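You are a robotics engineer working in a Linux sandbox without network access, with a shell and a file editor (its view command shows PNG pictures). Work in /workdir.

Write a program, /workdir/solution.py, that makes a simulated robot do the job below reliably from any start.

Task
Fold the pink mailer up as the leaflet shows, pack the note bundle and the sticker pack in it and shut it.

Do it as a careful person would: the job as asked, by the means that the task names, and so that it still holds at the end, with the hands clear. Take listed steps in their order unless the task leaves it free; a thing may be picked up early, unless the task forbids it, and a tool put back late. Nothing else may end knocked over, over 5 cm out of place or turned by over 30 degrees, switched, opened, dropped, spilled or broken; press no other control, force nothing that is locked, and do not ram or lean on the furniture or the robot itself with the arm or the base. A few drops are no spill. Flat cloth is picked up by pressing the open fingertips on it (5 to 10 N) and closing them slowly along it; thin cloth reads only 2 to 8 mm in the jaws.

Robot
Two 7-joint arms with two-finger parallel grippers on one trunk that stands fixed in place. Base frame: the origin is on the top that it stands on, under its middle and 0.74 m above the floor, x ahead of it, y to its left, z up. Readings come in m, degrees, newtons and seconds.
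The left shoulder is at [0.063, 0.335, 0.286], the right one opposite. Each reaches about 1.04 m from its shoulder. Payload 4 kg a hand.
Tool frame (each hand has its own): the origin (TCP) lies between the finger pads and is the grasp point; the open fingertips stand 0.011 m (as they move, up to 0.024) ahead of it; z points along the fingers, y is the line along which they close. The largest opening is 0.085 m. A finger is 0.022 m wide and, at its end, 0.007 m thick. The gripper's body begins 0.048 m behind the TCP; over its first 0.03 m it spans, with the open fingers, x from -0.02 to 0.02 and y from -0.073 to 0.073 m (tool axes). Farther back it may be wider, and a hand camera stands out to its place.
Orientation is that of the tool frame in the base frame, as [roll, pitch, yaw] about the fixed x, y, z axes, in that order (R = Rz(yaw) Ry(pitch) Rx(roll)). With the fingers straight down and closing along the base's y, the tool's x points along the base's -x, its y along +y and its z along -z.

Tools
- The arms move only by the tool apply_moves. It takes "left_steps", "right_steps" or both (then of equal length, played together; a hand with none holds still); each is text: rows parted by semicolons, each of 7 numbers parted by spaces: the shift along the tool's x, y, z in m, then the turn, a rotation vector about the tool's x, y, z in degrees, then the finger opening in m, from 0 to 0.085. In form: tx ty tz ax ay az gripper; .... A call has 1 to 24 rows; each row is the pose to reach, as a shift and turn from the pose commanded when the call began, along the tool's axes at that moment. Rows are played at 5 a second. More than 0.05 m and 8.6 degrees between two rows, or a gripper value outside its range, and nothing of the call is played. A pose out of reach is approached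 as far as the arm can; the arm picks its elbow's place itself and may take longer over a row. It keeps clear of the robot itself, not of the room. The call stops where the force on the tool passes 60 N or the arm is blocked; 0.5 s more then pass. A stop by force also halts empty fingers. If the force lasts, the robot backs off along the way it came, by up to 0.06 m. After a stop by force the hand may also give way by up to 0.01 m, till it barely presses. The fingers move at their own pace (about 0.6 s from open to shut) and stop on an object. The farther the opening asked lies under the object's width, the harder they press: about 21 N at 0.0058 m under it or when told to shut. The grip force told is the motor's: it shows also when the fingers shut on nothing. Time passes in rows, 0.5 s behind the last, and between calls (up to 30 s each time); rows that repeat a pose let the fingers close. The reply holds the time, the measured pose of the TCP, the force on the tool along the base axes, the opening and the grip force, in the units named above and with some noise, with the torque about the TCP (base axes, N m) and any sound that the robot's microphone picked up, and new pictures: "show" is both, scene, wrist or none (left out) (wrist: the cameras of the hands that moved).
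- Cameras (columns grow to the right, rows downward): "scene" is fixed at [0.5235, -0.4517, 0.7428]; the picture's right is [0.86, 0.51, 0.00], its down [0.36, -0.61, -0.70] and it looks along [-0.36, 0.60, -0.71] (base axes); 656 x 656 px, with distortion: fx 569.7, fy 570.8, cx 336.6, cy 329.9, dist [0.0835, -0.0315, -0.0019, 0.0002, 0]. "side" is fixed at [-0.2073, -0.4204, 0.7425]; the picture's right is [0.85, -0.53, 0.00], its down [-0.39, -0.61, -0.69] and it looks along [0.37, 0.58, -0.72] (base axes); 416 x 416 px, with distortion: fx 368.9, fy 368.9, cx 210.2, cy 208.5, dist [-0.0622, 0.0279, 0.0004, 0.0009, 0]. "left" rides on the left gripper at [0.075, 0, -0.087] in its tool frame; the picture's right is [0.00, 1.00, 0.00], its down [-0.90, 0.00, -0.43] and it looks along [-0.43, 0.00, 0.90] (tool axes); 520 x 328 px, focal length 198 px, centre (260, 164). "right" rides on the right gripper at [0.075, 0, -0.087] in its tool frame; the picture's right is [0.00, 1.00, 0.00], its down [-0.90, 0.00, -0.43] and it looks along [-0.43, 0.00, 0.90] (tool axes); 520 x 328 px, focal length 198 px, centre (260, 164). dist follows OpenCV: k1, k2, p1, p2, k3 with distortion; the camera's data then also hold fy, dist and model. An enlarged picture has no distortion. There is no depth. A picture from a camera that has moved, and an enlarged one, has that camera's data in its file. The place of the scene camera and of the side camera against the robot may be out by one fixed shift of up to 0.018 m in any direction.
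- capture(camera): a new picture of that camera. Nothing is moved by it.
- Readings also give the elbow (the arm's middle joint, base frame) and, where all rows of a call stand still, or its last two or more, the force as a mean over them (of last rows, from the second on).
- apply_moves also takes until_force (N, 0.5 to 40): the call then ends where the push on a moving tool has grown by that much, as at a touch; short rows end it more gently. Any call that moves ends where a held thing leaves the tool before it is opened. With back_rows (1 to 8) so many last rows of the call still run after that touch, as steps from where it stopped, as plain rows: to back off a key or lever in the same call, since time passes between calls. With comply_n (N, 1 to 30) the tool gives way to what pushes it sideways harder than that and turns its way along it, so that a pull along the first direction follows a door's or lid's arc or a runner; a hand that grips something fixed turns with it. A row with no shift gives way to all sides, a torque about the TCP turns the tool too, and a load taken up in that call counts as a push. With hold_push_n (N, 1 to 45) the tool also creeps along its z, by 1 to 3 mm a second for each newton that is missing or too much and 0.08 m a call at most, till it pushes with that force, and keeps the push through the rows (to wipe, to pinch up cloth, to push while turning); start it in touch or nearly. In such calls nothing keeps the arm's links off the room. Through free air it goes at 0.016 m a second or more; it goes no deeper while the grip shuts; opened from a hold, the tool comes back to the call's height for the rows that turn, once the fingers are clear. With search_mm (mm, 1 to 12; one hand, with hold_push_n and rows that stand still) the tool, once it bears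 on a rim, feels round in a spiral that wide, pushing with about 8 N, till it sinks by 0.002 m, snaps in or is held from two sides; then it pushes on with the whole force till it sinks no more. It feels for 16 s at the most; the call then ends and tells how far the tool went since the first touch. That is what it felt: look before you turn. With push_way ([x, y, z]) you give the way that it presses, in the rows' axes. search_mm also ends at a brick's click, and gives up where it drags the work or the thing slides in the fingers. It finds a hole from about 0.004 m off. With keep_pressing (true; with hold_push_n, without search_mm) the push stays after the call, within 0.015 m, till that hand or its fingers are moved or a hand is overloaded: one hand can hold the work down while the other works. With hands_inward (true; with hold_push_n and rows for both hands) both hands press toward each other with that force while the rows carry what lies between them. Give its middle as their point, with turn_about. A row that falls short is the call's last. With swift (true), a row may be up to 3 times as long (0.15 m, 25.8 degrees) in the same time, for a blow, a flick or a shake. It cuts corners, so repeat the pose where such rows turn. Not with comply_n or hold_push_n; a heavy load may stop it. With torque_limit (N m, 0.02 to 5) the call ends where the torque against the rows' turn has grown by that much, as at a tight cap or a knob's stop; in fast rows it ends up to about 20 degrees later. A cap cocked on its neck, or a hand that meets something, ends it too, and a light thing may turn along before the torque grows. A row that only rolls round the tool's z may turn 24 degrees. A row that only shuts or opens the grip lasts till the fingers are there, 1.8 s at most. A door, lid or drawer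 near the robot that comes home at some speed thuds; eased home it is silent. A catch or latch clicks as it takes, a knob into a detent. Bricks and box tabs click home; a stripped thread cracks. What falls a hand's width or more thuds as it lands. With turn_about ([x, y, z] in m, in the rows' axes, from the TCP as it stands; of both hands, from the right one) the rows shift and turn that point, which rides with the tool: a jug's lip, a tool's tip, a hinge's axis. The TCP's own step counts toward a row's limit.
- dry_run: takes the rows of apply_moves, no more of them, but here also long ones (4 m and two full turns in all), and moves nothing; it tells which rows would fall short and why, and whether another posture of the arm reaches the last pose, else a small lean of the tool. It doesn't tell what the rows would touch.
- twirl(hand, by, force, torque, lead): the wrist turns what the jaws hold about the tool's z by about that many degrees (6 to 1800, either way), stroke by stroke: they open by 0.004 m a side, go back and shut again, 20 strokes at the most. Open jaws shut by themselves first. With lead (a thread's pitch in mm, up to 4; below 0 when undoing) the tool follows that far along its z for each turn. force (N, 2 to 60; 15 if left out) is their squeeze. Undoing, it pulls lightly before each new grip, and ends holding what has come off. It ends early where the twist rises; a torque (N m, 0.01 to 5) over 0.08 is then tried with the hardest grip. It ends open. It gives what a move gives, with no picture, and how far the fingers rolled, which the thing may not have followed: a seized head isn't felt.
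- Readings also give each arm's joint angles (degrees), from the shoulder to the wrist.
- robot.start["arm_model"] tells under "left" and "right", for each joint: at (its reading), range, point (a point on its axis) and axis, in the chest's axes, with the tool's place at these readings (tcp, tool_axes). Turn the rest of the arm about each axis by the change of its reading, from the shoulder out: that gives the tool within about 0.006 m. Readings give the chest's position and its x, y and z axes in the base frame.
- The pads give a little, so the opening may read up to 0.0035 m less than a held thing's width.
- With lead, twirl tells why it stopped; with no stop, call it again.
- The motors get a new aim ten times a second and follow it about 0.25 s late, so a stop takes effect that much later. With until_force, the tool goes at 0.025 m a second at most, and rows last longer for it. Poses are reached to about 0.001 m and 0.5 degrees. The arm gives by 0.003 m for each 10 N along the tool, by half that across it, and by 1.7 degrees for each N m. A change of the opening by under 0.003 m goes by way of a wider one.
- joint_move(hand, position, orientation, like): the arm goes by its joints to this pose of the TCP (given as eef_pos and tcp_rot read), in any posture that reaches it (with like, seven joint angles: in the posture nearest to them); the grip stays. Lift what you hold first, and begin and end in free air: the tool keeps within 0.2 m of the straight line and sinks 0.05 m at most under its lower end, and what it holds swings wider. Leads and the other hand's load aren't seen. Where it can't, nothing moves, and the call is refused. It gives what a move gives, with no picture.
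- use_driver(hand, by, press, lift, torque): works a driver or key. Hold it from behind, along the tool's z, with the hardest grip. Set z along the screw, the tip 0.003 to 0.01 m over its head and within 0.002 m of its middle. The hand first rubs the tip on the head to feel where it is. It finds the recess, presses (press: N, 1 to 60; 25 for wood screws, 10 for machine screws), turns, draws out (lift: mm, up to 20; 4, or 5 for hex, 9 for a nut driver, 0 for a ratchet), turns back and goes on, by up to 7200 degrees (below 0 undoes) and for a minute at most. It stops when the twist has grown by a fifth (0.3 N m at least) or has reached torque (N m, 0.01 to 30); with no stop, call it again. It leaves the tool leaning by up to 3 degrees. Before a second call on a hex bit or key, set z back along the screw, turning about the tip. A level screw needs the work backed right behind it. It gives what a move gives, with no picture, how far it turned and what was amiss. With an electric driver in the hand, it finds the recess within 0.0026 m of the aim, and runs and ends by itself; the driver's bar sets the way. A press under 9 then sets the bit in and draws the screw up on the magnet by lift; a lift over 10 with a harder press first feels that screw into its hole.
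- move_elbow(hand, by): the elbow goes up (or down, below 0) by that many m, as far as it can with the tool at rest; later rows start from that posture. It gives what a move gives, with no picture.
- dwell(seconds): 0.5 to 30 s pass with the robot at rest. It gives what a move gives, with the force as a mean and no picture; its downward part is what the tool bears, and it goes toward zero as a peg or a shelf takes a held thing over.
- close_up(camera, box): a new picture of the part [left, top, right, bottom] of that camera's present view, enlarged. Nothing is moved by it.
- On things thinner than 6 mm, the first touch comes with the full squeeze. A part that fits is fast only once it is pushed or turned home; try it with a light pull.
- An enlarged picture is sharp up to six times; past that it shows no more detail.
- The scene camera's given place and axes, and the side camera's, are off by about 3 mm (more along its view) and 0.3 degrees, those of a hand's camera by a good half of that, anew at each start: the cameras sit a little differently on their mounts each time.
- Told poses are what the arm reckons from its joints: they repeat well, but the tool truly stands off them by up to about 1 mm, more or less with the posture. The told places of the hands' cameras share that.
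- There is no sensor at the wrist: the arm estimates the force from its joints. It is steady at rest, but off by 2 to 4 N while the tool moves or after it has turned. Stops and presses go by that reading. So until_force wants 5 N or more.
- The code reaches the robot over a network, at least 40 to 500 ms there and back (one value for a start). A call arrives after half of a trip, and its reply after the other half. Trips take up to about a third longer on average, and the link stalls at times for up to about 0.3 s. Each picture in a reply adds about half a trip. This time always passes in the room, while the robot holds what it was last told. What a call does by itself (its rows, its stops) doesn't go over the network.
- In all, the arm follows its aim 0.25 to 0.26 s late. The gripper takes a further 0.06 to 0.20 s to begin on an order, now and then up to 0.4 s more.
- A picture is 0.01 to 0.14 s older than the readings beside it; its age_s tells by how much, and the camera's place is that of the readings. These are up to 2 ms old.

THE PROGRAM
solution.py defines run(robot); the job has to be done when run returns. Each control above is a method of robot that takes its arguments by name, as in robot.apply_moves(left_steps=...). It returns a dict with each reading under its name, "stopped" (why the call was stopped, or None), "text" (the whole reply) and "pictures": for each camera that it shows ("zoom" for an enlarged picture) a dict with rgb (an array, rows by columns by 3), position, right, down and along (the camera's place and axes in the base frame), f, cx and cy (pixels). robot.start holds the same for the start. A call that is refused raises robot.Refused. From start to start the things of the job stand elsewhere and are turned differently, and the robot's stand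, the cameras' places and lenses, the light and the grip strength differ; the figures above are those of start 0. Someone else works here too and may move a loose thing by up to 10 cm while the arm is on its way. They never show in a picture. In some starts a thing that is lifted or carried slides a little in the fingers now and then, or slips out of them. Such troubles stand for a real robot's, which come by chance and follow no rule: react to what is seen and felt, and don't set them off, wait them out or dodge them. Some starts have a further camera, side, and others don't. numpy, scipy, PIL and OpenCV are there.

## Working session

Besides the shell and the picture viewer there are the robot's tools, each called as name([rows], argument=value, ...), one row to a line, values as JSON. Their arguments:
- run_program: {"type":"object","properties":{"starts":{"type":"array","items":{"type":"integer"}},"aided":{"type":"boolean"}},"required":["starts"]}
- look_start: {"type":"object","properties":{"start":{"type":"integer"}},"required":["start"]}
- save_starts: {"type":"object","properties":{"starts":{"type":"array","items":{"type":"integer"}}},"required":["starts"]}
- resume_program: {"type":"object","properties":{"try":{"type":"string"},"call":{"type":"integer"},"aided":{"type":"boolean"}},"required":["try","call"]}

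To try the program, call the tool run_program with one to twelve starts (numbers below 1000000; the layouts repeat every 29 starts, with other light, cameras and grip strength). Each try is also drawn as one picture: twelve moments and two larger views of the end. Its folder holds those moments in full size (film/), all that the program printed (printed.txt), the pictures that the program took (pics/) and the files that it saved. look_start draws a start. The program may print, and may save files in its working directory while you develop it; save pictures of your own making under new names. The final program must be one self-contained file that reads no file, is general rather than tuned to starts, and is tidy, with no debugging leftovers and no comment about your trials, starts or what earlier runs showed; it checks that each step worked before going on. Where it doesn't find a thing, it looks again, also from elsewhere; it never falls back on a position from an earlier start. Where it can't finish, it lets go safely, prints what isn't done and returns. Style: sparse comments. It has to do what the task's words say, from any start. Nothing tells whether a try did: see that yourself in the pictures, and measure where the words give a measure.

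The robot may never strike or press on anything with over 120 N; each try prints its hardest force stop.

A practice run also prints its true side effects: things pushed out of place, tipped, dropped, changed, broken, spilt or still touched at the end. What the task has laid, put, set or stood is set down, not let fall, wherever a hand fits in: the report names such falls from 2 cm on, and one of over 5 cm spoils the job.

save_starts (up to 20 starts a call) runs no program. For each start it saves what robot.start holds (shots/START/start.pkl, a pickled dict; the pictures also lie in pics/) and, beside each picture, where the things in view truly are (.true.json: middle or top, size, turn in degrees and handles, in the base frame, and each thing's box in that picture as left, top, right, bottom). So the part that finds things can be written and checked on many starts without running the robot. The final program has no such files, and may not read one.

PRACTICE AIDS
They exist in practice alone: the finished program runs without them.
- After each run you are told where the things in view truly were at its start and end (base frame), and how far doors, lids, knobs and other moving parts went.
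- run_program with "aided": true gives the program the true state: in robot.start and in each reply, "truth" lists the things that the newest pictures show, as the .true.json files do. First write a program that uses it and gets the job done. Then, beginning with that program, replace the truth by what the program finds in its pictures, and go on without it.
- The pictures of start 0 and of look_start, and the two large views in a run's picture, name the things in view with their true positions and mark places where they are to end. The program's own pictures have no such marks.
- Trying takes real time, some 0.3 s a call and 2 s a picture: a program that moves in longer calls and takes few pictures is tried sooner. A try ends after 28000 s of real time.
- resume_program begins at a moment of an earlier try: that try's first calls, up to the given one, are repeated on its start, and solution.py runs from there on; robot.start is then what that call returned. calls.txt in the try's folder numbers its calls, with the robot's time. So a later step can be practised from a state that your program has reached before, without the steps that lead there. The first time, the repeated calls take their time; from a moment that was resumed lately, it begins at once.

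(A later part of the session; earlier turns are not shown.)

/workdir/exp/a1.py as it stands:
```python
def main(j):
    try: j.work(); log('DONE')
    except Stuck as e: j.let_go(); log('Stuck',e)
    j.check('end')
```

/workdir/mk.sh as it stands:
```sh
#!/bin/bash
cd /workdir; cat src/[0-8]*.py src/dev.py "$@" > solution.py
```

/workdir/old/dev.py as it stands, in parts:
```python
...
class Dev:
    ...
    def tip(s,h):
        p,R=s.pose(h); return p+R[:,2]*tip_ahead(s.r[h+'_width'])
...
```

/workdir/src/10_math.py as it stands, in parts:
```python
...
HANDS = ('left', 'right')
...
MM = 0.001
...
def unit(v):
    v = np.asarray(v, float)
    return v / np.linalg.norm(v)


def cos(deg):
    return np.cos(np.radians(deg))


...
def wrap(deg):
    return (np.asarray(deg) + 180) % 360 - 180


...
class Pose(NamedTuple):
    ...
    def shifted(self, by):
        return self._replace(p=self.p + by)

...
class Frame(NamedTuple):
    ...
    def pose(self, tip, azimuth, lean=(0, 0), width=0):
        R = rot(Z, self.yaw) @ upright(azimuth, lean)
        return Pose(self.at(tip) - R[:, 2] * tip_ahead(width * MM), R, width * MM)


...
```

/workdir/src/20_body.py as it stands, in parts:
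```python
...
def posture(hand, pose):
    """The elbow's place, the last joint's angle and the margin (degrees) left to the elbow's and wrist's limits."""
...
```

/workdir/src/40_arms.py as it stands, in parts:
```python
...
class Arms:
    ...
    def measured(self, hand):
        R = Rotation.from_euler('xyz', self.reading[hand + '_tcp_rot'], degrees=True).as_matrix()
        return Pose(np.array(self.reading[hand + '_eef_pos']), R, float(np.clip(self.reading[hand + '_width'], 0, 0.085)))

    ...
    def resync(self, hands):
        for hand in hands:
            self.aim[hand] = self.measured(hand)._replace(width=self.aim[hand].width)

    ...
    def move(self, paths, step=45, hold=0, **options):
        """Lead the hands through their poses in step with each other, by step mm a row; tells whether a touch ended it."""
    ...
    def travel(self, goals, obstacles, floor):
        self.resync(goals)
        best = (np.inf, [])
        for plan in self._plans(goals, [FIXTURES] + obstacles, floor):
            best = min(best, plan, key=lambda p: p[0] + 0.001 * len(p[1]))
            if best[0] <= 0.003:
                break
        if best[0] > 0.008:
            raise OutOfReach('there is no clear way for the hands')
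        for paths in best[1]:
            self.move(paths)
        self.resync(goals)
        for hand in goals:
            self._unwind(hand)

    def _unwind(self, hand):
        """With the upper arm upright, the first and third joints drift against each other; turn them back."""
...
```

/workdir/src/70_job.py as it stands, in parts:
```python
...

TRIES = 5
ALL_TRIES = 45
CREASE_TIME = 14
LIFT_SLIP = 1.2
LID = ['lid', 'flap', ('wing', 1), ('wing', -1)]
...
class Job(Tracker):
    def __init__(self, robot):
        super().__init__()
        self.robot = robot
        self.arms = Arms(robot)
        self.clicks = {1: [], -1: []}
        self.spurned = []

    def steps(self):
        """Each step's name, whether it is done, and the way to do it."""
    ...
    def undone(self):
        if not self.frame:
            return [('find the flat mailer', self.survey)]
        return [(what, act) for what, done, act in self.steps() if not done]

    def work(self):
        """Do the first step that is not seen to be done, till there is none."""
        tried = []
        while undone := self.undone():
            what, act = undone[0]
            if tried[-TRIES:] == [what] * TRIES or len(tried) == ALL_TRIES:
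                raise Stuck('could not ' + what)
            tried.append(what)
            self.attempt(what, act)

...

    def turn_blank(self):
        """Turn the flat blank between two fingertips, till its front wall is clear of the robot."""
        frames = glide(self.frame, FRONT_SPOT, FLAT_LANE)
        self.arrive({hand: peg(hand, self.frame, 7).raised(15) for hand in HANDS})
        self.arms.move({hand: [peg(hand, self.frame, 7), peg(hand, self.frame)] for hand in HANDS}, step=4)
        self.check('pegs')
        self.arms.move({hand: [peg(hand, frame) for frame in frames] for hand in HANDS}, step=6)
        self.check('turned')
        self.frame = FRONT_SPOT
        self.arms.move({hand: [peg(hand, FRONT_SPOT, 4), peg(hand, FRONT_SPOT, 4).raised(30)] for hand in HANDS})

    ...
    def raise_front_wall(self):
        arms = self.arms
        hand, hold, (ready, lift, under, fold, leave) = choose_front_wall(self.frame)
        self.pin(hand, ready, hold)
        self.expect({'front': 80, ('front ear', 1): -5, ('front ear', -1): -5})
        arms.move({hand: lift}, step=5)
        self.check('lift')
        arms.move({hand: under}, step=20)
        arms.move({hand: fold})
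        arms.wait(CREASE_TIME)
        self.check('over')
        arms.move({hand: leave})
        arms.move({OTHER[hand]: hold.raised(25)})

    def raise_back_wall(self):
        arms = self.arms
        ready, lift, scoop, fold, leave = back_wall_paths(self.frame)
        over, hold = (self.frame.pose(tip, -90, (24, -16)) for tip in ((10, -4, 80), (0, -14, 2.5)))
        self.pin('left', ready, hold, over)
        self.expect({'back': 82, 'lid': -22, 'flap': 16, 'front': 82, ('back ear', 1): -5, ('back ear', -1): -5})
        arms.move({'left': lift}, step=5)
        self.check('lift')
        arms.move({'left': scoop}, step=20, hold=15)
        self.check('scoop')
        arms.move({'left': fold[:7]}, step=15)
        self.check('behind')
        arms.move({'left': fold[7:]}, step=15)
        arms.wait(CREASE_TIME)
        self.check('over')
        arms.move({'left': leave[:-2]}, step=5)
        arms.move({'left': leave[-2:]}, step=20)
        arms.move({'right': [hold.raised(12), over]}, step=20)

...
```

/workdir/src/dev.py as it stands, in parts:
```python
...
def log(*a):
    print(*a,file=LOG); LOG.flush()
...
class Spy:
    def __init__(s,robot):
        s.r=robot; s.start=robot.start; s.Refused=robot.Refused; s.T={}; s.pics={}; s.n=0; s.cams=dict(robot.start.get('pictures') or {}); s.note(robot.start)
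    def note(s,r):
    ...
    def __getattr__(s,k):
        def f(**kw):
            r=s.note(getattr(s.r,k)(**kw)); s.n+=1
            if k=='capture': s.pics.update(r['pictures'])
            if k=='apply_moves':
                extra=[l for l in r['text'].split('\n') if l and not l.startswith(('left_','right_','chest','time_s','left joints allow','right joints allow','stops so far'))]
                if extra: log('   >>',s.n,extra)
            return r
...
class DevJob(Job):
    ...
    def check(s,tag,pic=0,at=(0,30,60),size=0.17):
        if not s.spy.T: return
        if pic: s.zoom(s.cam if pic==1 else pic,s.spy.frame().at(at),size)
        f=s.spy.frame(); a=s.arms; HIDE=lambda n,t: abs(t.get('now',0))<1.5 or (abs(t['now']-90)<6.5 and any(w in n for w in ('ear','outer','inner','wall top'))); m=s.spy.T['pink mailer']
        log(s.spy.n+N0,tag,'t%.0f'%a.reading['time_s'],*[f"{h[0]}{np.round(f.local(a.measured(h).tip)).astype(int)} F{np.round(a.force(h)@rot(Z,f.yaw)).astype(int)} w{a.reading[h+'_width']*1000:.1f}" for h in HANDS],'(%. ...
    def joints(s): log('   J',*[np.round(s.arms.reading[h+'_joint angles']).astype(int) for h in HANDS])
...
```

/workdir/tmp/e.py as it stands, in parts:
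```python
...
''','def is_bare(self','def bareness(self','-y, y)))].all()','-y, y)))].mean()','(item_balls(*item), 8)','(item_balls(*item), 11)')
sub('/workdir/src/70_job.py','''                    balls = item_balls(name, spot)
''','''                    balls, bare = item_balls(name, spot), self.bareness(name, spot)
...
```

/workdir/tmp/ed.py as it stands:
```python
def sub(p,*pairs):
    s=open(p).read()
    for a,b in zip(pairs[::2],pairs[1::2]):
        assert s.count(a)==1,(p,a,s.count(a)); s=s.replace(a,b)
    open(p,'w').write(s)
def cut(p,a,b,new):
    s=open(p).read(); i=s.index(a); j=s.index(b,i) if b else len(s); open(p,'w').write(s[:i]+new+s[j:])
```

resume_program(try="069_start88", call=23, aided=true)

```text
start 88: the program ran to its end; ended at 64 s after 20 calls; force stops 0; side effects: wj mailer is still touched; picture: runs/075_start88/film.png
truly, at the start (base frame, m): pink mailer middle [0.19, -0.013, 0.001], turned 107.0 degrees; note bundle middle [0.194, -0.315, 0.009], turned -5.0 degrees; pink mailer inside top [0.186, -0.014, 0.002], turned 107.0 degrees; sticker pack middle [0.049, 0.224, 0.009], turned 14.0 degrees; pink mailer right front ear middle [0.238, 0.115, 0.001], turned to -0.0 degrees (shut 90.0, open 0.0); pink mailer front wall middle [0.27, 0.011, 0.001], turned to 0.0 degrees (shut 90.0, open 0.0); pink mailer left front ear middle [0.3, -0.092, 0.001], turned to -0.0 degrees (shut 90.0, open 0.0); pink mailer left inner wall middle [0.24, -0.181, 0.001], turned to 0.0 degrees (shut 90.0, open 0.0); pink mailer left wall top middle [0.231, -0.152, 0.001], turned to 0.0 degrees (shut 90.0, open 0.0); pink mailer left outer wall middle [0.223, -0.122, 0.001], turned to -0.0 degrees (shut 90.0, open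 0.0); pink mailer right outer wall middle [0.157, 0.097, 0.001], turned to -0.0 degrees (shut 90.0, open 0.0); pink mailer right wall top middle [0.148, 0.126, 0.001], turned to 0.0 degrees (shut 90.0, open 0.0); pink mailer right inner wall middle [0.139, 0.156, 0.001], turned to 0.0 degrees (shut 90.0, open 0.0); pink mailer left back ear middle [0.141, -0.14, 0.001], turned to 0.0 degrees (shut 90.0, open 0.0); slotted wall middle [0.222, -0.545, 0.044], turned 90.0 degrees
truly, at the end (base frame, m): pink mailer middle [0.19, -0.013, 0.001], turned 107.0 degrees; note bundle middle [0.194, -0.315, 0.009], turned -5.0 degrees; pink mailer inside top [0.186, -0.014, 0.002], turned 107.0 degrees; sticker pack middle [0.279, -0.259, 0.009], turned 117.0 degrees; pink mailer left outer wall middle [0.223, -0.122, 0.001], turned to 0.0 degrees (shut 90.0, open 0.0); pink mailer left front ear middle [0.3, -0.092, 0.001], turned to 0.0 degrees (shut 90.0, open 0.0); pink mailer back wall middle [0.109, -0.037, 0.001], turned to 0.0 degrees (shut 90.0, open 0.0); pink mailer front wall middle [0.27, 0.012, 0.001], turned to -0.0 degrees (shut 90.0, open 0.0); pink mailer left back ear middle [0.141, -0.14, 0.001], turned to 0.0 degrees (shut 90.0, open 0.0); pink mailer left wall top middle [0.231, -0.152, 0.001], turned to -0.0 degrees (shut 90.0, open 0.0); pink mailer left inner wall middle [0.24, -0.181, 0.001], turned to -0.0 degrees (shut 90.0, open 0.0); pink mailer lid middle [0.029, -0.061, 0.001], turned to -0.0 degrees (shut 90.0, open 0.0); pink mailer left lid wing middle [0.056, -0.156, 0.001], turned to 0.0 degrees (shut 90.0, open 0.0); pink mailer right outer wall middle [0.157, 0.097, 0.001], turned to -0.0 degrees (shut 90.0, open 0.0); pink mailer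 right back ear middle [0.079, 0.067, 0.001], turned to 0.0 degrees (shut 90.0, open 0.0); pink mailer right front ear middle [0.238, 0.115, 0.001], turned to -0.0 degrees (shut 90.0, open 0.0)
truly, parts that move: pink mailer right front ear turns from 90 (shut) to 0 (open) degrees: -0 at the start, -0 to -0 on the way, -0 at the end; pink mailer front wall turns from 90 (shut) to 0 (open) degrees: 0 at the start, 0 to 0 on the way, -0 at the end; pink mailer left front ear turns from 90 (shut) to 0 (open) degrees: -0 at the start, -0 to -0 on the way, 0 at the end; pink mailer left inner wall turns from 90 (shut) to 0 (open) degrees: 0 at the start, 0 to 0 on the way, -0 at the end; pink mailer left wall top turns from 90 (shut) to 0 (open) degrees: 0 at the start, 0 to 0 on the way, -0 at the end; pink mailer left outer wall turns from 90 (shut) to 0 (open) degrees: -0 at the start, -0 to -0 on the way, 0 at the end; pink mailer right outer wall turns from 90 (shut) to 0 (open) degrees: -0 at the start, -0 to -0 on the way, -0 at the end; pink mailer right wall top turns from 90 (shut) to 0 (open) degrees: 0 at the start, 0 to 0 on the way, 0 at the end
```

```bash
cd /workdir && cat $(ls -dt runs/* | head -1)/log.txt | sed -E 's/ +/ /g; s/\[ /[/g' | cut -c1-220
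```

```text
l J[32 4 -7 120 0 56 -129] e[8 32 71] m[8 31 71] t[28 15 21] r J[-7 7 -49 119 6 57 -136] e[11 -34 70] m[8 -31 71] t[28 -15 21] g182
l J[32 4 -7 120 0 56 -129] e[8 32 71] m[8 31 71] t[28 15 21] r J[-5 10 -52 120 11 55 -119] e[12 -34 70] m[9 -31 70] t[28 -14 20] g168
l J[32 4 -7 120 0 56 -129] e[8 32 71] m[8 31 71] t[28 15 21] r J[-5 13 -58 121 17 53 -105] e[15 -35 70] m[9 -30 70] t[28 -13 18] g155
l J[32 4 -7 120 0 56 -129] e[8 32 71] m[8 31 71] t[28 15 21] r J[-3 18 -63 122 25 53 -92] e[18 -34 69] m[10 -29 70] t[27 -12 17] g143
l J[32 4 -7 120 0 56 -129] e[8 32 71] m[8 31 71] t[28 15 21] r J[-1 22 -67 122 32 54 -79] e[22 -34 68] m[10 -28 70] t[27 -11 16] g134
l J[32 4 -7 120 0 56 -129] e[8 32 71] m[8 31 71] t[28 15 21] r J[2 27 -70 123 39 56 -66] e[25 -33 66] m[11 -26 70] t[26 -11 14] g108
l J[32 4 -7 120 0 56 -129] e[8 32 71] m[8 31 71] t[28 15 21] r J[6 33 -73 124 46 60 -52] e[28 -32 64] m[11 -25 70] t[25 -10 13] g93
l J[32 4 -7 120 0 56 -129] e[8 32 71] m[8 31 71] t[28 15 21] r J[10 38 -76 125 52 63 -38] e[31 -29 62] m[11 -23 69] t[25 -9 12] g93
l J[32 4 -7 120 0 56 -129] e[8 32 71] m[8 31 71] t[28 15 21] r J[14 43 -78 125 56 68 -22] e[34 -27 60] m[11 -21 69] t[24 -9 10] g90
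l J[32 4 -7 120 0 56 -129] e[8 32 71] m[8 31 71] t[28 15 21] r J[18 48 -79 126 60 72 -6] e[36 -24 57] m[11 -20 68] t[23 -8 9] g111
l J[32 4 -7 120 0 56 -129] e[8 32 71] m[8 31 71] t[28 15 21] r J[23 53 -80 127 64 76 11] e[37 -21 54] m[11 -18 67] t[22 -8 8] g115
l J[35 15 -11 117 4 48 -115] e[15 27 69] m[13 26 69] t[30 10 15] r J[27 58 -81 127 66 80 28] e[38 -18 51] m[10 -16 67] t[21 -8 6] g95
l J[37 26 -15 112 10 42 -101] e[21 22 66] m[18 20 67] t[32 4 10] r J[31 63 -82 128 69 84 46] e[38 -15 48] m[10 -14 66] t[20 -8 5] g67
l J[41 38 -18 106 18 39 -89] e[26 17 62] m[21 13 63] t[33 -2 4] r J[35 68 -82 128 71 88 65] e[38 -12 45] m[9 -12 65] t[18 -7 4] g67
l J[42 42 -17 105 20 36 -88] e[27 15 60] m[22 11 61] t[33 -3 1] r J[36 70 -80 128 74 87 67] e[38 -10 43] m[9 -9 63] t[18 -7 1] g72
l J[55 40 3 106 -3 34 -68] e[22 11 61] m[22 11 61] t[33 -3 1] r J[37 72 -78 128 76 86 67] e[39 -10 42] m[9 -8 62] t[18 -7 0] g72
l J[55 40 3 106 -3 34 -68] e[22 11 61] m[22 11 61] t[33 -3 1] r J[37 70 -77 128 76 85 67] e[38 -10 43] m[9 -8 62] t[18 -7 0] g73
42 pinned t62 l[-56 -130 12] F[-2 1 2] w0.0 r[-57 24 2] F[7 -6 28] w0.0 (190 -13 106.7 z1 t0) 
l J[55 40 3 106 -3 34 -68] e[22 11 61] m[22 11 61] t[33 -3 1] r J[37 70 -76 128 76 85 67] e[38 -10 43] m[9 -8 62] t[18 -7 0] g73
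```

```bash
cd /workdir && python - <<'E'
exec(open('/workdir/tmp/ed.py').read())
cut('/workdir/src/40_arms.py',"            self._unwind(hand)",None,'''            self._right_elbow(hand)

    def _right_elbow(self, hand):
        """The elbow drifts sideways as the arm moves; bring it back on top, where the plans expect it."""
        first, second, third, *rest = self.reading[hand + '_joint angles']
        with suppress(self.robot.Refused):
            if abs(third) > 12 and self.aim[hand].tip[2] > 0.19:
                self.reading = self.robot.joint_move(
                    hand=hand, position=self.reading[hand + '_eef_pos'], orientation=self.reading[hand + '_tcp_rot'],
                    like=[float(wrap(first - third)), second * cos(third), 0, *rest])
            elif (sag := posture(hand, self.aim[hand])[0][2] - self.reading[hand + '_elbow'][2]) > 0.015:
                self.reading = self.robot.move_elbow(hand=hand, by=float(sag))
        self.resync([hand])


''')
sub('/workdir/src/dev.py',"""            if k=='capture':""","""            if k in('joint_move','move_elbow'): log('   >>',s.n,k,kw['hand'],np.round(kw.get('by',0),3),'J3 %.0f->%.0f'%(s.last[kw['hand']+'_joint angles'][2],r[kw['hand']+'_joint angles'][2]),r['stopped'] or '')
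            if 'left_joint angles' in r: s.last=r
            if k=='capture':""",
"s.r=robot; s.start","s.r=robot; s.last=s.start",
"""w{a.reading[h+'_width']*1000:.1f}" for h in HANDS]""","""w{a.reading[h+'_width']*1000:.1f}"+(' J3=%.0f'%j3 if abs(j3:=a.reading[h+'_joint angles'][2])>20 else '') for h in HANDS]""")
E
cat > exp/g4.py <<'E'
N0=25
def main(j):
    a=j.arms; j.joints()
    for h in ('right','left','right'):
        m=a.measured(h); t=a.reading['time_s']; a._right_elbow(h); j.joints(); log((a.measured(h).tip-m.tip).round(4),a.reading['time_s']-t,[l for l in a.reading['text'].split('\n') if not l.startswith(('left','right','chest','time'))])
E
./mk.sh exp/g4.py; grep -n -B3 -A2 "passed its limit" runs/069_start91/log.txt | sed -E 's/ +/ /g' | cut -c1-330 | head -8
```

```text
20-== raise the back wall t142
21-56 SEE (197 70 -15) [-0.6 -1.6 -0.2] 0.94 
22-61 pinned t152 l[ 2 290 13] F[0 2 0] w0.0 r[ -1 -14 5] F[ 2 -5 25] w0.0 (197 70 -14.8 z1 t0) front=88 fe-=-11 fe+=-11
23: >> 63 ['stopped in row 8 (right hand): the force on the tool passed its limit at 60 N (the readings are from after the stop); the commanded pose is now the measured one']
24:While trying to raise the back wall: a move was stopped: stopped in row 8 (right hand): the force on the tool passed its limit at 60 N (the readings are from after the stop); the commanded pose is now the measured one.
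25-66 SEE (197 66 -15) [-0.5 -0.6 -0.2] 0.92 *lid=1(-0) *flap=-2(0) 
26-== raise the back wall t165
```

resume_program(try="069_start88", call=25)

```text
start 88: the program ran to its end; ended at 56 s after 1 calls; force stops 0; side effects: none; picture: runs/076_start88/film.png
truly, at the start (base frame, m): pink mailer middle [0.19, -0.013, 0.001], turned 107.0 degrees; note bundle middle [0.194, -0.315, 0.009], turned -5.0 degrees; pink mailer inside top [0.186, -0.014, 0.002], turned 107.0 degrees; sticker pack middle [0.049, 0.224, 0.009], turned 14.0 degrees; pink mailer right front ear middle [0.238, 0.115, 0.001], turned to -0.0 degrees (shut 90.0, open 0.0); pink mailer front wall middle [0.27, 0.011, 0.001], turned to 0.0 degrees (shut 90.0, open 0.0); pink mailer left front ear middle [0.3, -0.092, 0.001], turned to -0.0 degrees (shut 90.0, open 0.0); pink mailer left inner wall middle [0.24, -0.181, 0.001], turned to 0.0 degrees (shut 90.0, open 0.0); pink mailer left wall top middle [0.231, -0.152, 0.001], turned to 0.0 degrees (shut 90.0, open 0.0); pink mailer left outer wall middle [0.223, -0.122, 0.001], turned to -0.0 degrees (shut 90.0, open 0.0); pink mailer right outer wall middle [0.157, 0.097, 0.001], turned to -0.0 degrees (shut 90.0, open 0.0); pink mailer right wall top middle [0.148, 0.126, 0.001], turned to 0.0 degrees (shut 90.0, open 0.0); pink mailer right inner wall middle [0.139, 0.156, 0.001], turned to 0.0 degrees (shut 90.0, open 0.0); pink mailer left back ear middle [0.141, -0.14, 0.001], turned to 0.0 degrees (shut 90.0, open 0.0); slotted wall middle [0.222, -0.545, 0.044], turned 90.0 degrees
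truly, at the end (base frame, m): pink mailer middle [0.19, -0.013, 0.001], turned 107.0 degrees; note bundle middle [0.194, -0.315, 0.009], turned -5.0 degrees; pink mailer inside top [0.186, -0.014, 0.002], turned 107.0 degrees; sticker pack middle [0.279, -0.259, 0.009], turned 117.0 degrees; pink mailer left front ear middle [0.3, -0.092, 0.001], turned to -0.0 degrees (shut 90.0, open 0.0); pink mailer front wall middle [0.27, 0.011, 0.001], turned to 0.0 degrees (shut 90.0, open 0.0); pink mailer left outer wall middle [0.223, -0.122, 0.001], turned to -0.0 degrees (shut 90.0, open 0.0); pink mailer back wall middle [0.109, -0.037, 0.001], turned to -0.0 degrees (shut 90.0, open 0.0); pink mailer left back ear middle [0.141, -0.14, 0.001], turned to 0.0 degrees (shut 90.0, open 0.0); pink mailer left wall top middle [0.231, -0.152, 0.001], turned to 0.0 degrees (shut 90.0, open 0.0); pink mailer left inner wall middle [0.24, -0.181, 0.001], turned to 0.0 degrees (shut 90.0, open 0.0); pink mailer lid middle [0.029, -0.061, 0.001], turned to -0.0 degrees (shut 90.0, open 0.0); pink mailer left lid wing middle [0.056, -0.156, 0.001], turned to 0.0 degrees (shut 90.0, open 0.0); pink mailer right back ear middle [0.079, 0.067, 0.001], turned to 0.0 degrees (shut 90.0, open 0.0); pink mailer right outer wall middle [0.157, 0.097, 0.001], turned to -0.0 degrees (shut 90.0, open 0.0); pink mailer right front ear middle [0.238, 0.115, 0.001], turned to -0.0 degrees (shut 90.0, open 0.0)
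truly, parts that move: pink mailer right front ear turns from 90 (shut) to 0 (open) degrees: -0 at the start, -0 to -0 on the way, -0 at the end; pink mailer front wall turns from 90 (shut) to 0 (open) degrees: 0 at the start, 0 to 0 on the way, 0 at the end; pink mailer left front ear turns from 90 (shut) to 0 (open) degrees: -0 at the start, -0 to -0 on the way, -0 at the end; pink mailer left inner wall turns from 90 (shut) to 0 (open) degrees: 0 at the start, 0 to 0 on the way, 0 at the end; pink mailer left wall top turns from 90 (shut) to 0 (open) degrees: 0 at the start, 0 to 0 on the way, 0 at the end; pink mailer left outer wall turns from 90 (shut) to 0 (open) degrees: -0 at the start, -0 to -0 on the way, -0 at the end; pink mailer right outer wall turns from 90 (shut) to 0 (open) degrees: -0 at the start, -0 to -0 on the way, -0 at the end; pink mailer right wall top turns from 90 (shut) to 0 (open) degrees: 0 at the start, 0 to 0 on the way, 0 at the end
```

```bash
cd /workdir && cat $(ls -dt runs/* | head -1)/log.txt | sed -E 's/ +/ /g; s/\[ /[/g' | cut -c1-220
```

```text
 J [42 42 -17 105 20 36 -88] [36 71 -80 128 74 87 68]
 >> 1 move_elbow right 0.202 J3 -80->-16 
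 J [42 42 -17 105 20 36 -88] [70 36 -16 129 45 36 101]
[-0.0002 0.0002 0.0005] 3.0 []
 J [42 42 -17 105 20 36 -88] [70 36 -16 129 45 36 101]
[0. 0. 0.] 0.0 []
 J [42 42 -17 105 20 36 -88] [70 36 -16 129 45 36 101]
[0. 0. 0.] 0.0 []
```

```bash
cd /workdir && python - <<'E'
exec(open('/workdir/tmp/ed.py').read())
sub('/workdir/src/70_job.py',
"""TRIES = 5
ALL_TRIES = 45
""","""TRIES = 5
ALL_TRIES = 45
BITES = (0, -1.5, 1.5, -2.5, 2.5)
""",
"""        self.spurned = []
""","""        self.spurned = []
        self.repeats = 0
""",
"""        tried = []
        while undone := self.undone():
            what, act = undone[0]
            if tried[-TRIES:] == [what] * TRIES or len(tried) == ALL_TRIES:
""","""        tried = []
        while undone := self.undone():
            what, act = undone[0]
            self.repeats = self.repeats + 1 if what in tried[-1:] else 0
            if self.repeats == TRIES or len(tried) == ALL_TRIES:
""",
"""    def turn_blank(self):
""","""    def lift_edge(self, hand, path):
        \"\"\"Each further try bites a little less or more into the edge.\"\"\"
        bite = unit(path[1].p - path[0].p) * BITES[self.repeats] * MM
        self.arms.move({hand: [pose.shifted(bite) for pose in path]}, step=5)
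        self.check('lift')

    def turn_blank(self):
""",
"""        arms.move({hand: lift}, step=5)
        self.check('lift')
        arms.move({hand: under}""","""        self.lift_edge(hand, lift)
        arms.move({hand: under}""",
"""        arms.move({'left': lift}, step=5)
        self.check('lift')
""","""        self.lift_edge('left', lift)
""",
"""                arms.move({hand: lift}, step=5)
                self.check('lift')
""","""                self.lift_edge(hand, lift)
""")
E
./mk.sh exp/a1.py; python -c "import solution"
```

```text
(no output)
```

run_program(starts=[93,88,95,96,97,98,99,100,101,103], aided=true)

```text
start 93: the program ran to its end; ended at 60 s after 28 calls; force stops 0; side effects: none; picture: runs/077_start93/film.png
truly, at the start (base frame, m): pink mailer middle [0.279, 0.023, 0.001], turned 69.0 degrees; note bundle middle [0.199, -0.245, 0.009], turned 1.0 degrees; pink mailer inside top [0.275, 0.024, 0.002], turned 69.0 degrees; sticker pack middle [0.155, 0.344, 0.009], turned 3.0 degrees; pink mailer right inner wall middle [0.342, 0.187, 0.001], turned to 0.0 degrees (shut 90.0, open 0.0); pink mailer left front ear middle [0.318, -0.108, 0.001], turned to -0.0 degrees (shut 90.0, open 0.0); pink mailer right wall top middle [0.332, 0.158, 0.001], turned to 0.0 degrees (shut 90.0, open 0.0); pink mailer front wall middle [0.358, -0.007, 0.001], turned to 0.0 degrees (shut 90.0, open 0.0); pink mailer right front ear middle [0.395, 0.094, 0.001], turned to -0.0 degrees (shut 90.0, open 0.0); pink mailer right outer wall middle [0.32, 0.13, 0.001], turned to -0.0 degrees (shut 90.0, open 0.0); pink mailer left outer wall middle [0.238, -0.084, 0.001], turned to -0.0 degrees (shut 90.0, open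 0.0); pink mailer left wall top middle [0.227, -0.113, 0.001], turned to 0.0 degrees (shut 90.0, open 0.0); pink mailer left inner wall middle [0.216, -0.141, 0.001], turned to 0.0 degrees (shut 90.0, open 0.0); pink mailer right back ear middle [0.241, 0.153, 0.001], turned to 0.0 degrees (shut 90.0, open 0.0); pink mailer left back ear middle [0.163, -0.048, 0.001], turned to 0.0 degrees (shut 90.0, open 0.0); pink mailer right lid wing middle [0.157, 0.176, 0.001], turned to 0.0 degrees (shut 90.0, open 0.0)
truly, at the end (base frame, m): pink mailer middle [0.279, 0.023, 0.001], turned 69.0 degrees; note bundle middle [0.22, -0.28, 0.009], turned 0.0 degrees; pink mailer inside top [0.275, 0.024, 0.002], turned 69.0 degrees; sticker pack middle [0.155, 0.344, 0.009], turned 3.0 degrees; pink mailer right back ear middle [0.241, 0.153, 0.001], turned to 0.0 degrees (shut 90.0, open 0.0); pink mailer right outer wall middle [0.32, 0.13, 0.001], turned to -0.0 degrees (shut 90.0, open 0.0); pink mailer right wall top middle [0.332, 0.158, 0.001], turned to 0.0 degrees (shut 90.0, open 0.0); pink mailer left front ear middle [0.318, -0.108, 0.001], turned to -0.0 degrees (shut 90.0, open 0.0); pink mailer left inner wall middle [0.216, -0.141, 0.001], turned to 0.0 degrees (shut 90.0, open 0.0); pink mailer left wall top middle [0.227, -0.113, 0.001], turned to 0.0 degrees (shut 90.0, open 0.0); pink mailer right inner wall middle [0.342, 0.187, 0.001], turned to 0.0 degrees (shut 90.0, open 0.0); pink mailer left outer wall middle [0.238, -0.084, 0.001], turned to -0.0 degrees (shut 90.0, open 0.0); pink mailer back wall middle [0.2, 0.053, 0.001], turned to -0.0 degrees (shut 90.0, open 0.0); pink mailer right lid wing middle [0.157, 0.176, 0.001], turned to 0.0 degrees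 (shut 90.0, open 0.0); pink mailer right front ear middle [0.395, 0.094, 0.001], turned to -0.0 degrees (shut 90.0, open 0.0); pink mailer left back ear middle [0.163, -0.048, 0.001], turned to 0.0 degrees (shut 90.0, open 0.0)
truly, parts that move: pink mailer right inner wall turns from 90 (shut) to 0 (open) degrees: 0 at the start, 0 to 0 on the way, 0 at the end; pink mailer left front ear turns from 90 (shut) to 0 (open) degrees: -0 at the start, -0 to -0 on the way, -0 at the end; pink mailer right wall top turns from 90 (shut) to 0 (open) degrees: 0 at the start, 0 to 0 on the way, 0 at the end; pink mailer front wall turns from 90 (shut) to 0 (open) degrees: 0 at the start, 0 to 0 on the way, 0 at the end; pink mailer right front ear turns from 90 (shut) to 0 (open) degrees: -0 at the start, -0 to -0 on the way, -0 at the end; pink mailer right outer wall turns from 90 (shut) to 0 (open) degrees: -0 at the start, -0 to -0 on the way, -0 at the end; pink mailer left outer wall turns from 90 (shut) to 0 (open) degrees: -0 at the start, -0 to -0 on the way, -0 at the end; pink mailer left wall top turns from 90 (shut) to 0 (open) degrees: 0 at the start, 0 to 0 on the way, 0 at the end

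start 88: the program ran to its end; ended at 541 s after 270 calls; force stops 0; side effects: none; picture: runs/077_start88/film.png
truly, at the start (base frame, m): pink mailer middle [0.19, -0.013, 0.001], turned 107.0 degrees; note bundle middle [0.194, -0.315, 0.009], turned -5.0 degrees; pink mailer inside top [0.186, -0.014, 0.002], turned 107.0 degrees; sticker pack middle [0.049, 0.224, 0.009], turned 14.0 degrees; pink mailer right front ear middle [0.238, 0.115, 0.001], turned to -0.0 degrees (shut 90.0, open 0.0); pink mailer front wall middle [0.27, 0.011, 0.001], turned to 0.0 degrees (shut 90.0, open 0.0); pink mailer left front ear middle [0.3, -0.092, 0.001], turned to -0.0 degrees (shut 90.0, open 0.0); pink mailer left inner wall middle [0.24, -0.181, 0.001], turned to 0.0 degrees (shut 90.0, open 0.0); pink mailer left wall top middle [0.231, -0.152, 0.001], turned to 0.0 degrees (shut 90.0, open 0.0); pink mailer left outer wall middle [0.223, -0.122, 0.001], turned to -0.0 degrees (shut 90.0, open 0.0); pink mailer right outer wall middle [0.157, 0.097, 0.001], turned to -0.0 degrees (shut 90.0, open 0.0); pink mailer right wall top middle [0.148, 0.126, 0.001], turned to 0.0 degrees (shut 90.0, open 0.0); pink mailer right inner wall middle [0.139, 0.156, 0.001], turned to 0.0 degrees (shut 90.0, open 0.0); pink mailer left back ear middle [0.141, -0.14, 0.001], turned to 0.0 degrees (shut 90.0, open 0.0); slotted wall middle [0.222, -0.545, 0.044], turned 90.0 degrees
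truly, at the end (base frame, m): pink mailer middle [0.212, -0.005, 0.001], turned 95.0 degrees; note bundle middle [0.215, 0.031, 0.011], turned 5.0 degrees; pink mailer inside top [0.208, -0.005, 0.002], turned 95.0 degrees; sticker pack middle [0.214, -0.038, 0.011], turned -172.0 degrees; pink mailer left wall top middle [0.218, -0.088, 0.058], turned to 91.3 degrees (shut 90.0, open 0.0); pink mailer right wall top middle [0.205, 0.079, 0.058], turned to 94.4 degrees (shut 90.0, open 0.0); pink mailer left front ear middle [0.251, -0.085, 0.029], turned to 89.5 degrees (shut 90.0, open 0.0); pink mailer left lid wing middle [0.215, -0.083, 0.036], turned to 88.5 degrees (shut 90.0, open 0.0); pink mailer right front ear middle [0.237, 0.081, 0.029], turned to 89.5 degrees (shut 90.0, open 0.0); pink mailer left outer wall middle [0.219, -0.09, 0.03], turned to 89.5 degrees (shut 90.0, open 0.0); pink mailer left inner wall middle [0.218, -0.085, 0.03], turned to 88.3 degrees (shut 90.0, open 0.0); pink mailer right lid wing middle [0.202, 0.073, 0.036], turned to 87.7 degrees (shut 90.0, open 0.0); pink mailer right outer wall middle [0.205, 0.081, 0.03], turned to 89.5 degrees (shut 90.0, open 0.0); pink mailer right inner wall middle [0.205, 0.077, 0.03], turned to 86.0 degrees (shut 90.0, open 0.0); pink mailer left back ear middle [0.185, -0.091, 0.029], turned to 89.5 degrees (shut 90.0, open 0.0); pink mailer lid middle [0.207, -0.005, 0.057], turned to 94.8 degrees (shut 90.0, open 0.0)
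truly, parts that move: pink mailer right front ear turns from 90 (shut) to 0 (open) degrees: -0 at the start, -24.8 to 155.4 on the way, 89.5 at the end; pink mailer front wall turns from 90 (shut) to 0 (open) degrees: 0 at the start, 0 to 147.9 on the way, 87.7 at the end; pink mailer left front ear turns from 90 (shut) to 0 (open) degrees: -0 at the start, -24.8 to 154.6 on the way, 89.5 at the end; pink mailer left inner wall turns from 90 (shut) to 0 (open) degrees: 0 at the start, 0 to 134.3 on the way, 88.3 at the end; pink mailer left wall top turns from 90 (shut) to 0 (open) degrees: 0 at the start, -0.1 to 92.9 on the way, 91.3 at the end; pink mailer left outer wall turns from 90 (shut) to 0 (open) degrees: -0 at the start, -0.2 to 90.6 on the way, 89.5 at the end; pink mailer right outer wall turns from 90 (shut) to 0 (open) degrees: -0 at the start, -0.2 to 90.5 on the way, 89.5 at the end; pink mailer right wall top turns from 90 (shut) to 0 (open) degrees: 0 at the start, -0.6 to 94.7 on the way, 94.4 at the end

start 95: the program ran to its end; ended at 775 s after 316 calls; force stops 0; side effects: none; picture: runs/077_start95/film.png
truly, at the start (base frame, m): pink mailer middle [0.133, -0.003, 0.001], turned -99.0 degrees; note bundle middle [0.285, 0.257, 0.009], turned -114.0 degrees; pink mailer inside top [0.137, -0.003, 0.002], turned -99.0 degrees; sticker pack middle [0.201, -0.226, 0.009], turned 29.0 degrees; leaflet middle [0.507, 0.084, 0.133], turned -84.0 degrees; pink mailer tuck flap middle [0.378, -0.041, 0.001], turned to -0.0 degrees (shut 90.0, open 0.0); pink mailer right lid wing middle [0.285, -0.127, 0.001], turned to 0.0 degrees (shut 90.0, open 0.0); pink mailer lid middle [0.299, -0.029, 0.001], turned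 to -0.0 degrees (shut 90.0, open 0.0); pink mailer left lid wing middle [0.316, 0.069, 0.001], turned to 0.0 degrees (shut 90.0, open 0.0); pink mailer right back ear middle [0.198, -0.122, 0.001], turned to 0.0 degrees (shut 90.0, open 0.0); pink mailer left back ear middle [0.231, 0.091, 0.001], turned to 0.0 degrees (shut 90.0, open 0.0); pink mailer back wall middle [0.216, -0.016, 0.001], turned to -0.0 degrees (shut 90.0, open 0.0); pink mailer left inner wall middle [0.16, 0.171, 0.001], turned to 0.0 degrees (shut 90.0, open 0.0); pink mailer left wall top middle [0.155, 0.141, 0.001], turned to 0.0 degrees (shut 90.0, open 0.0); pink mailer left outer wall middle [0.151, 0.111, 0.001], turned to -0.0 degrees (shut 90.0, open 0.0); pink mailer right outer wall middle [0.115, -0.116, 0.001], turned to -0.0 degrees (shut 90.0, open 0.0)
truly, at the end (base frame, m): pink mailer middle [0.205, -0.003, 0.001], turned 90.0 degrees; note bundle middle [0.203, -0.039, 0.011], turned -4.0 degrees; pink mailer inside top [0.201, -0.003, 0.002], turned 90.0 degrees; sticker pack middle [0.217, 0.029, 0.011], turned -1.0 degrees; pink mailer left wall top middle [0.205, -0.087, 0.058], turned to 90.3 degrees (shut 90.0, open 0.0); pink mailer right wall top middle [0.205, 0.081, 0.058], turned to 93.4 degrees (shut 90.0, open 0.0); pink mailer left front ear middle [0.238, -0.087, 0.029], turned to 89.5 degrees (shut 90.0, open 0.0); pink mailer right front ear middle [0.238, 0.081, 0.029], turned to 89.5 degrees (shut 90.0, open 0.0); pink mailer left lid wing middle [0.205, -0.081, 0.036], turned to 88.4 degrees (shut 90.0, open 0.0); pink mailer right lid wing middle [0.205, 0.075, 0.036], turned to 87.7 degrees (shut 90.0, open 0.0); pink mailer left outer wall middle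 [0.205, -0.089, 0.03], turned to 89.5 degrees (shut 90.0, open 0.0); pink mailer right outer wall middle [0.205, 0.083, 0.03], turned to 89.6 degrees (shut 90.0, open 0.0); pink mailer left inner wall middle [0.205, -0.084, 0.03], turned to 89.4 degrees (shut 90.0, open 0.0); pink mailer right inner wall middle [0.205, 0.079, 0.03], turned to 87.1 degrees (shut 90.0, open 0.0); pink mailer left back ear middle [0.174, -0.087, 0.028], turned to 89.5 degrees (shut 90.0, open 0.0); pink mailer right back ear middle [0.173, 0.081, 0.028], turned to 89.5 degrees (shut 90.0, open 0.0)
truly, parts that move: pink mailer tuck flap turns from 90 (shut) to 0 (open) degrees: -0 at the start, -0 to 108.2 on the way, 88.1 at the end; pink mailer right lid wing turns from 90 (shut) to 0 (open) degrees: 0 at the start, 0 to 93.3 on the way, 87.7 at the end; pink mailer lid turns from 90 (shut) to 0 (open) degrees: -0 at the start, -61.6 to 91.2 on the way, 91.2 at the end; pink mailer left lid wing turns from 90 (shut) to 0 (open) degrees: 0 at the start, -0.4 to 90.7 on the way, 88.4 at the end; pink mailer right back ear turns from 90 (shut) to 0 (open) degrees: 0 at the start, -24.7 to 158 on the way, 89.5 at the end; pink mailer left back ear turns from 90 (shut) to 0 (open) degrees: 0 at the start, -24.7 to 153 on the way, 89.5 at the end; pink mailer back wall turns from 90 (shut) to 0 (open) degrees: -0 at the start, -0 to 147.8 on the way, 89.2 at the end; pink mailer left inner wall turns from 90 (shut) to 0 (open) degrees: 0 at the start, 0 to 135.7 on the way, 89.4 at the end

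start 96: the program ran to its end; ended at 645 s after 271 calls; force stops 0; side effects: none; picture: runs/077_start96/film.png
truly, at the start (base frame, m): pink mailer middle [0.158, 0.135, 0.001], turned 51.0 degrees; note bundle middle [0.036, -0.139, 0.009], turned -117.0 degrees; pink mailer inside top [0.154, 0.138, 0.002], turned 51.0 degrees; sticker pack middle [0.167, 0.364, 0.009], turned -114.0 degrees; pink mailer front wall middle [0.223, 0.083, 0.001], turned to 0.0 degrees (shut 90.0, open 0.0); pink mailer right front ear middle [0.29, 0.168, 0.001], turned to -0.0 degrees (shut 90.0, open 0.0); pink mailer left front ear middle [0.155, -0.001, 0.001], turned to -0.0 degrees (shut 90.0, open 0.0); pink mailer right outer wall middle [0.229, 0.225, 0.001], turned to -0.0 degrees (shut 90.0, open 0.0); pink mailer right wall top middle [0.248, 0.249, 0.001], turned to 0.0 degrees (shut 90.0, open 0.0); pink mailer right inner wall middle [0.267, 0.273, 0.001], turned to 0.0 degrees (shut 90.0, open 0.0); pink mailer left outer wall middle [0.086, 0.046, 0.001], turned to -0.0 degrees (shut 90.0, open 0.0); pink mailer left wall top middle [0.067, 0.022, 0.001], turned to 0.0 degrees (shut 90.0, open 0.0); pink mailer right back ear middle [0.16, 0.271, 0.001], turned to 0.0 degrees (shut 90.0, open 0.0); pink mailer back wall middle [0.091, 0.188, 0.001], turned to -0.0 degrees (shut 90.0, open 0.0); pink mailer left inner wall middle [0.048, -0.002, 0.001], turned to 0.0 degrees (shut 90.0, open 0.0); pink mailer left back ear middle [0.025, 0.103, 0.001], turned to 0.0 degrees (shut 90.0, open 0.0)
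truly, at the end (base frame, m): pink mailer middle [0.2, -0.007, 0.001], turned 90.0 degrees; note bundle middle [0.206, 0.025, 0.011], turned 0.0 degrees; pink mailer inside top [0.196, -0.007, 0.002], turned 90.0 degrees; sticker pack middle [0.212, -0.042, 0.011], turned -179.0 degrees; pink mailer left wall top middle [0.201, -0.09, 0.058], turned to 91.1 degrees (shut 90.0, open 0.0); pink mailer right wall top middle [0.199, 0.077, 0.058], turned to 91.8 degrees (shut 90.0, open 0.0); pink mailer left front ear middle [0.233, -0.09, 0.029], turned to 89.5 degrees (shut 90.0, open 0.0); pink mailer right front ear middle [0.232, 0.077, 0.029], turned to 89.5 degrees (shut 90.0, open 0.0); pink mailer left lid wing middle [0.197, -0.085, 0.036], turned to 88.5 degrees (shut 90.0, open 0.0); pink mailer left outer wall middle [0.201, -0.093, 0.03], turned to 89.5 degrees (shut 90.0, open 0.0); pink mailer left inner wall middle [0.201, -0.088, 0.03], turned to 88.6 degrees (shut 90.0, open 0.0); pink mailer right lid wing middle [0.196, 0.072, 0.036], turned to 87.7 degrees (shut 90.0, open 0.0); pink mailer right outer wall middle [0.199, 0.079, 0.03], turned to 89.5 degrees (shut 90.0, open 0.0); pink mailer right inner wall middle [0.199, 0.075, 0.03], turned to 88.7 degrees (shut 90.0, open 0.0); pink mailer left back ear middle [0.167, -0.09, 0.03], turned to 89.5 degrees (shut 90.0, open 0.0); pink mailer lid middle [0.195, -0.007, 0.057], turned to 95.1 degrees (shut 90.0, open 0.0)
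truly, parts that move: pink mailer front wall turns from 90 (shut) to 0 (open) degrees: 0 at the start, 0 to 145.1 on the way, 87.5 at the end; pink mailer right front ear turns from 90 (shut) to 0 (open) degrees: -0 at the start, -14.9 to 154.9 on the way, 89.5 at the end; pink mailer left front ear turns from 90 (shut) to 0 (open) degrees: -0 at the start, -14.9 to 156.4 on the way, 89.5 at the end; pink mailer right outer wall turns from 90 (shut) to 0 (open) degrees: -0 at the start, -0.2 to 90.5 on the way, 89.5 at the end; pink mailer right wall top turns from 90 (shut) to 0 (open) degrees: 0 at the start, -0.4 to 91.9 on the way, 91.8 at the end; pink mailer right inner wall turns from 90 (shut) to 0 (open) degrees: 0 at the start, 0 to 129.5 on the way, 88.7 at the end; pink mailer left outer wall turns from 90 (shut) to 0 (open) degrees: -0 at the start, -0 to 90.6 on the way, 89.5 at the end; pink mailer left wall top turns from 90 (shut) to 0 (open) degrees: 0 at the start, 0 to 92.8 on the way, 91.1 at the end

start 97: the program ran to its end; ended at 626 s after 270 calls; force stops 0; side effects: none; picture: runs/077_start97/film.png
truly, at the start (base frame, m): pink mailer middle [0.265, -0.001, 0.001], turned 84.0 degrees; note bundle middle [0.295, -0.275, 0.009], turned -23.0 degrees; pink mailer inside top [0.261, 0.0, 0.002], turned 84.0 degrees; sticker pack middle [0.179, 0.212, 0.009], turned 109.0 degrees; pink mailer left front ear middle [0.335, -0.117, 0.001], turned to -0.0 degrees (shut 90.0, open 0.0); pink mailer right front ear middle [0.359, 0.098, 0.001], turned to -0.0 degrees (shut 90.0, open 0.0); pink mailer right wall top middle [0.281, 0.144, 0.001], turned to 0.0 degrees (shut 90.0, open 0.0); pink mailer right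 inner wall middle [0.284, 0.174, 0.001], turned to 0.0 degrees (shut 90.0, open 0.0); pink mailer right outer wall middle [0.277, 0.113, 0.001], turned to -0.0 degrees (shut 90.0, open 0.0); pink mailer front wall middle [0.348, -0.01, 0.001], turned to 0.0 degrees (shut 90.0, open 0.0); pink mailer left inner wall middle [0.245, -0.175, 0.001], turned to 0.0 degrees (shut 90.0, open 0.0); pink mailer left wall top middle [0.249, -0.145, 0.001], turned to 0.0 degrees (shut 90.0, open 0.0); pink mailer left outer wall middle [0.252, -0.114, 0.001], turned to -0.0 degrees (shut 90.0, open 0.0); slotted wall middle [0.272, -0.495, 0.044], turned 90.0 degrees; pink mailer right back ear middle [0.194, 0.116, 0.001], turned to 0.0 degrees (shut 90.0, open 0.0); plywood wall middle [0.234, -0.495, 0.044], turned 90.0 degrees
truly, at the end (base frame, m): pink mailer middle [0.211, 0.001, 0.001], turned 93.0 degrees; note bundle middle [0.203, 0.039, 0.011], turned 4.0 degrees; pink mailer inside top [0.207, 0.001, 0.002], turned 93.0 degrees; sticker pack middle [0.214, -0.031, 0.011], turned -175.0 degrees; pink mailer left wall top middle [0.216, -0.082, 0.058], turned to 91.5 degrees (shut 90.0, open 0.0); pink mailer right wall top middle [0.206, 0.085, 0.058], turned to 88.7 degrees (shut 90.0, open 0.0); pink mailer right front ear middle [0.239, 0.087, 0.03], turned to 89.5 degrees (shut 90.0, open 0.0); pink mailer left front ear middle [0.249, -0.08, 0.03], turned to 89.5 degrees (shut 90.0, open 0.0); pink mailer left lid wing middle [0.216, -0.077, 0.036], turned to 88.4 degrees (shut 90.0, open 0.0); pink mailer right lid wing middle [0.206, 0.079, 0.036], turned to 87.7 degrees (shut 90.0, open 0.0); pink mailer left outer wall middle [0.216, -0.085, 0.03],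 turned to 89.5 degrees (shut 90.0, open 0.0); pink mailer left inner wall middle [0.216, -0.08, 0.03], turned to 88.2 degrees (shut 90.0, open 0.0); pink mailer right outer wall middle [0.206, 0.087, 0.03], turned to 89.5 degrees (shut 90.0, open 0.0); pink mailer right inner wall middle [0.206, 0.082, 0.03], turned to 91.7 degrees (shut 90.0, open 0.0); pink mailer left back ear middle [0.184, -0.084, 0.028], turned to 89.5 degrees (shut 90.0, open 0.0); pink mailer right back ear middle [0.174, 0.083, 0.028], turned to 89.5 degrees (shut 90.0, open 0.0)
truly, parts that move: pink mailer left front ear turns from 90 (shut) to 0 (open) degrees: -0 at the start, -22 to 158.1 on the way, 89.5 at the end; pink mailer right front ear turns from 90 (shut) to 0 (open) degrees: -0 at the start, -22 to 154.1 on the way, 89.5 at the end; pink mailer right wall top turns from 90 (shut) to 0 (open) degrees: 0 at the start, -0.5 to 88.7 on the way, 88.7 at the end; pink mailer right inner wall turns from 90 (shut) to 0 (open) degrees: 0 at the start, 0 to 129.3 on the way, 91.7 at the end; pink mailer right outer wall turns from 90 (shut) to 0 (open) degrees: -0 at the start, -0.2 to 90.5 on the way, 89.5 at the end; pink mailer front wall turns from 90 (shut) to 0 (open) degrees: 0 at the start, 0 to 146.9 on the way, 85.6 at the end; pink mailer left inner wall turns from 90 (shut) to 0 (open) degrees: 0 at the start, 0 to 133.9 on the way, 88.2 at the end; pink mailer left wall top turns from 90 (shut) to 0 (open) degrees: 0 at the start, 0 to 93.3 on the way, 91.5 at the end

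start 98: the program ran to its end; ended at 688 s after 305 calls; force stops 1, the hardest at 60 N; side effects: none; picture: runs/077_start98/film.png
truly, at the start (base frame, m): pink mailer middle [0.132, -0.033, 0.001], turned -88.0 degrees; note bundle middle [0.121, 0.209, 0.01], turned 95.0 degrees; pink mailer inside top [0.136, -0.033, 0.002], turned -88.0 degrees; sticker pack middle [0.21, -0.363, 0.009], turned -60.0 degrees; leaflet middle [0.506, -0.063, 0.133], turned -85.0 degrees; pink mailer tuck flap middle [0.38, -0.023, 0.001], turned to -0.0 degrees (shut 90.0, open 0.0); pink mailer left lid wing middle [0.297, 0.072, 0.001], turned to 0.0 degrees (shut 90.0, open 0.0); pink mailer lid middle [0.299, -0.026, 0.001], turned to -0.0 degrees (shut 90.0, open 0.0); pink mailer back wall middle [0.216, -0.03, 0.001], turned to 0.0 degrees (shut 90.0, open 0.0); pink mailer right lid wing middle [0.305, -0.125, 0.001], turned to 0.0 degrees (shut 90.0, open 0.0); pink mailer left back ear middle [0.21, 0.078, 0.001], turned to 0.0 degrees (shut 90.0, open 0.0); pink mailer right back ear middle [0.219, -0.138, 0.001], turned to 0.0 degrees (shut 90.0, open 0.0); pink mailer left outer wall middle [0.127, 0.081, 0.001], turned to 0.0 degrees (shut 90.0, open 0.0); pink mailer left wall top middle [0.126, 0.112, 0.001], turned to -0.0 degrees (shut 90.0, open 0.0); pink mailer left inner wall middle [0.124, 0.142, 0.001], turned to -0.0 degrees (shut 90.0, open 0.0); pink mailer right outer wall middle [0.136, -0.148, 0.001], turned to 0.0 degrees (shut 90.0, open 0.0)
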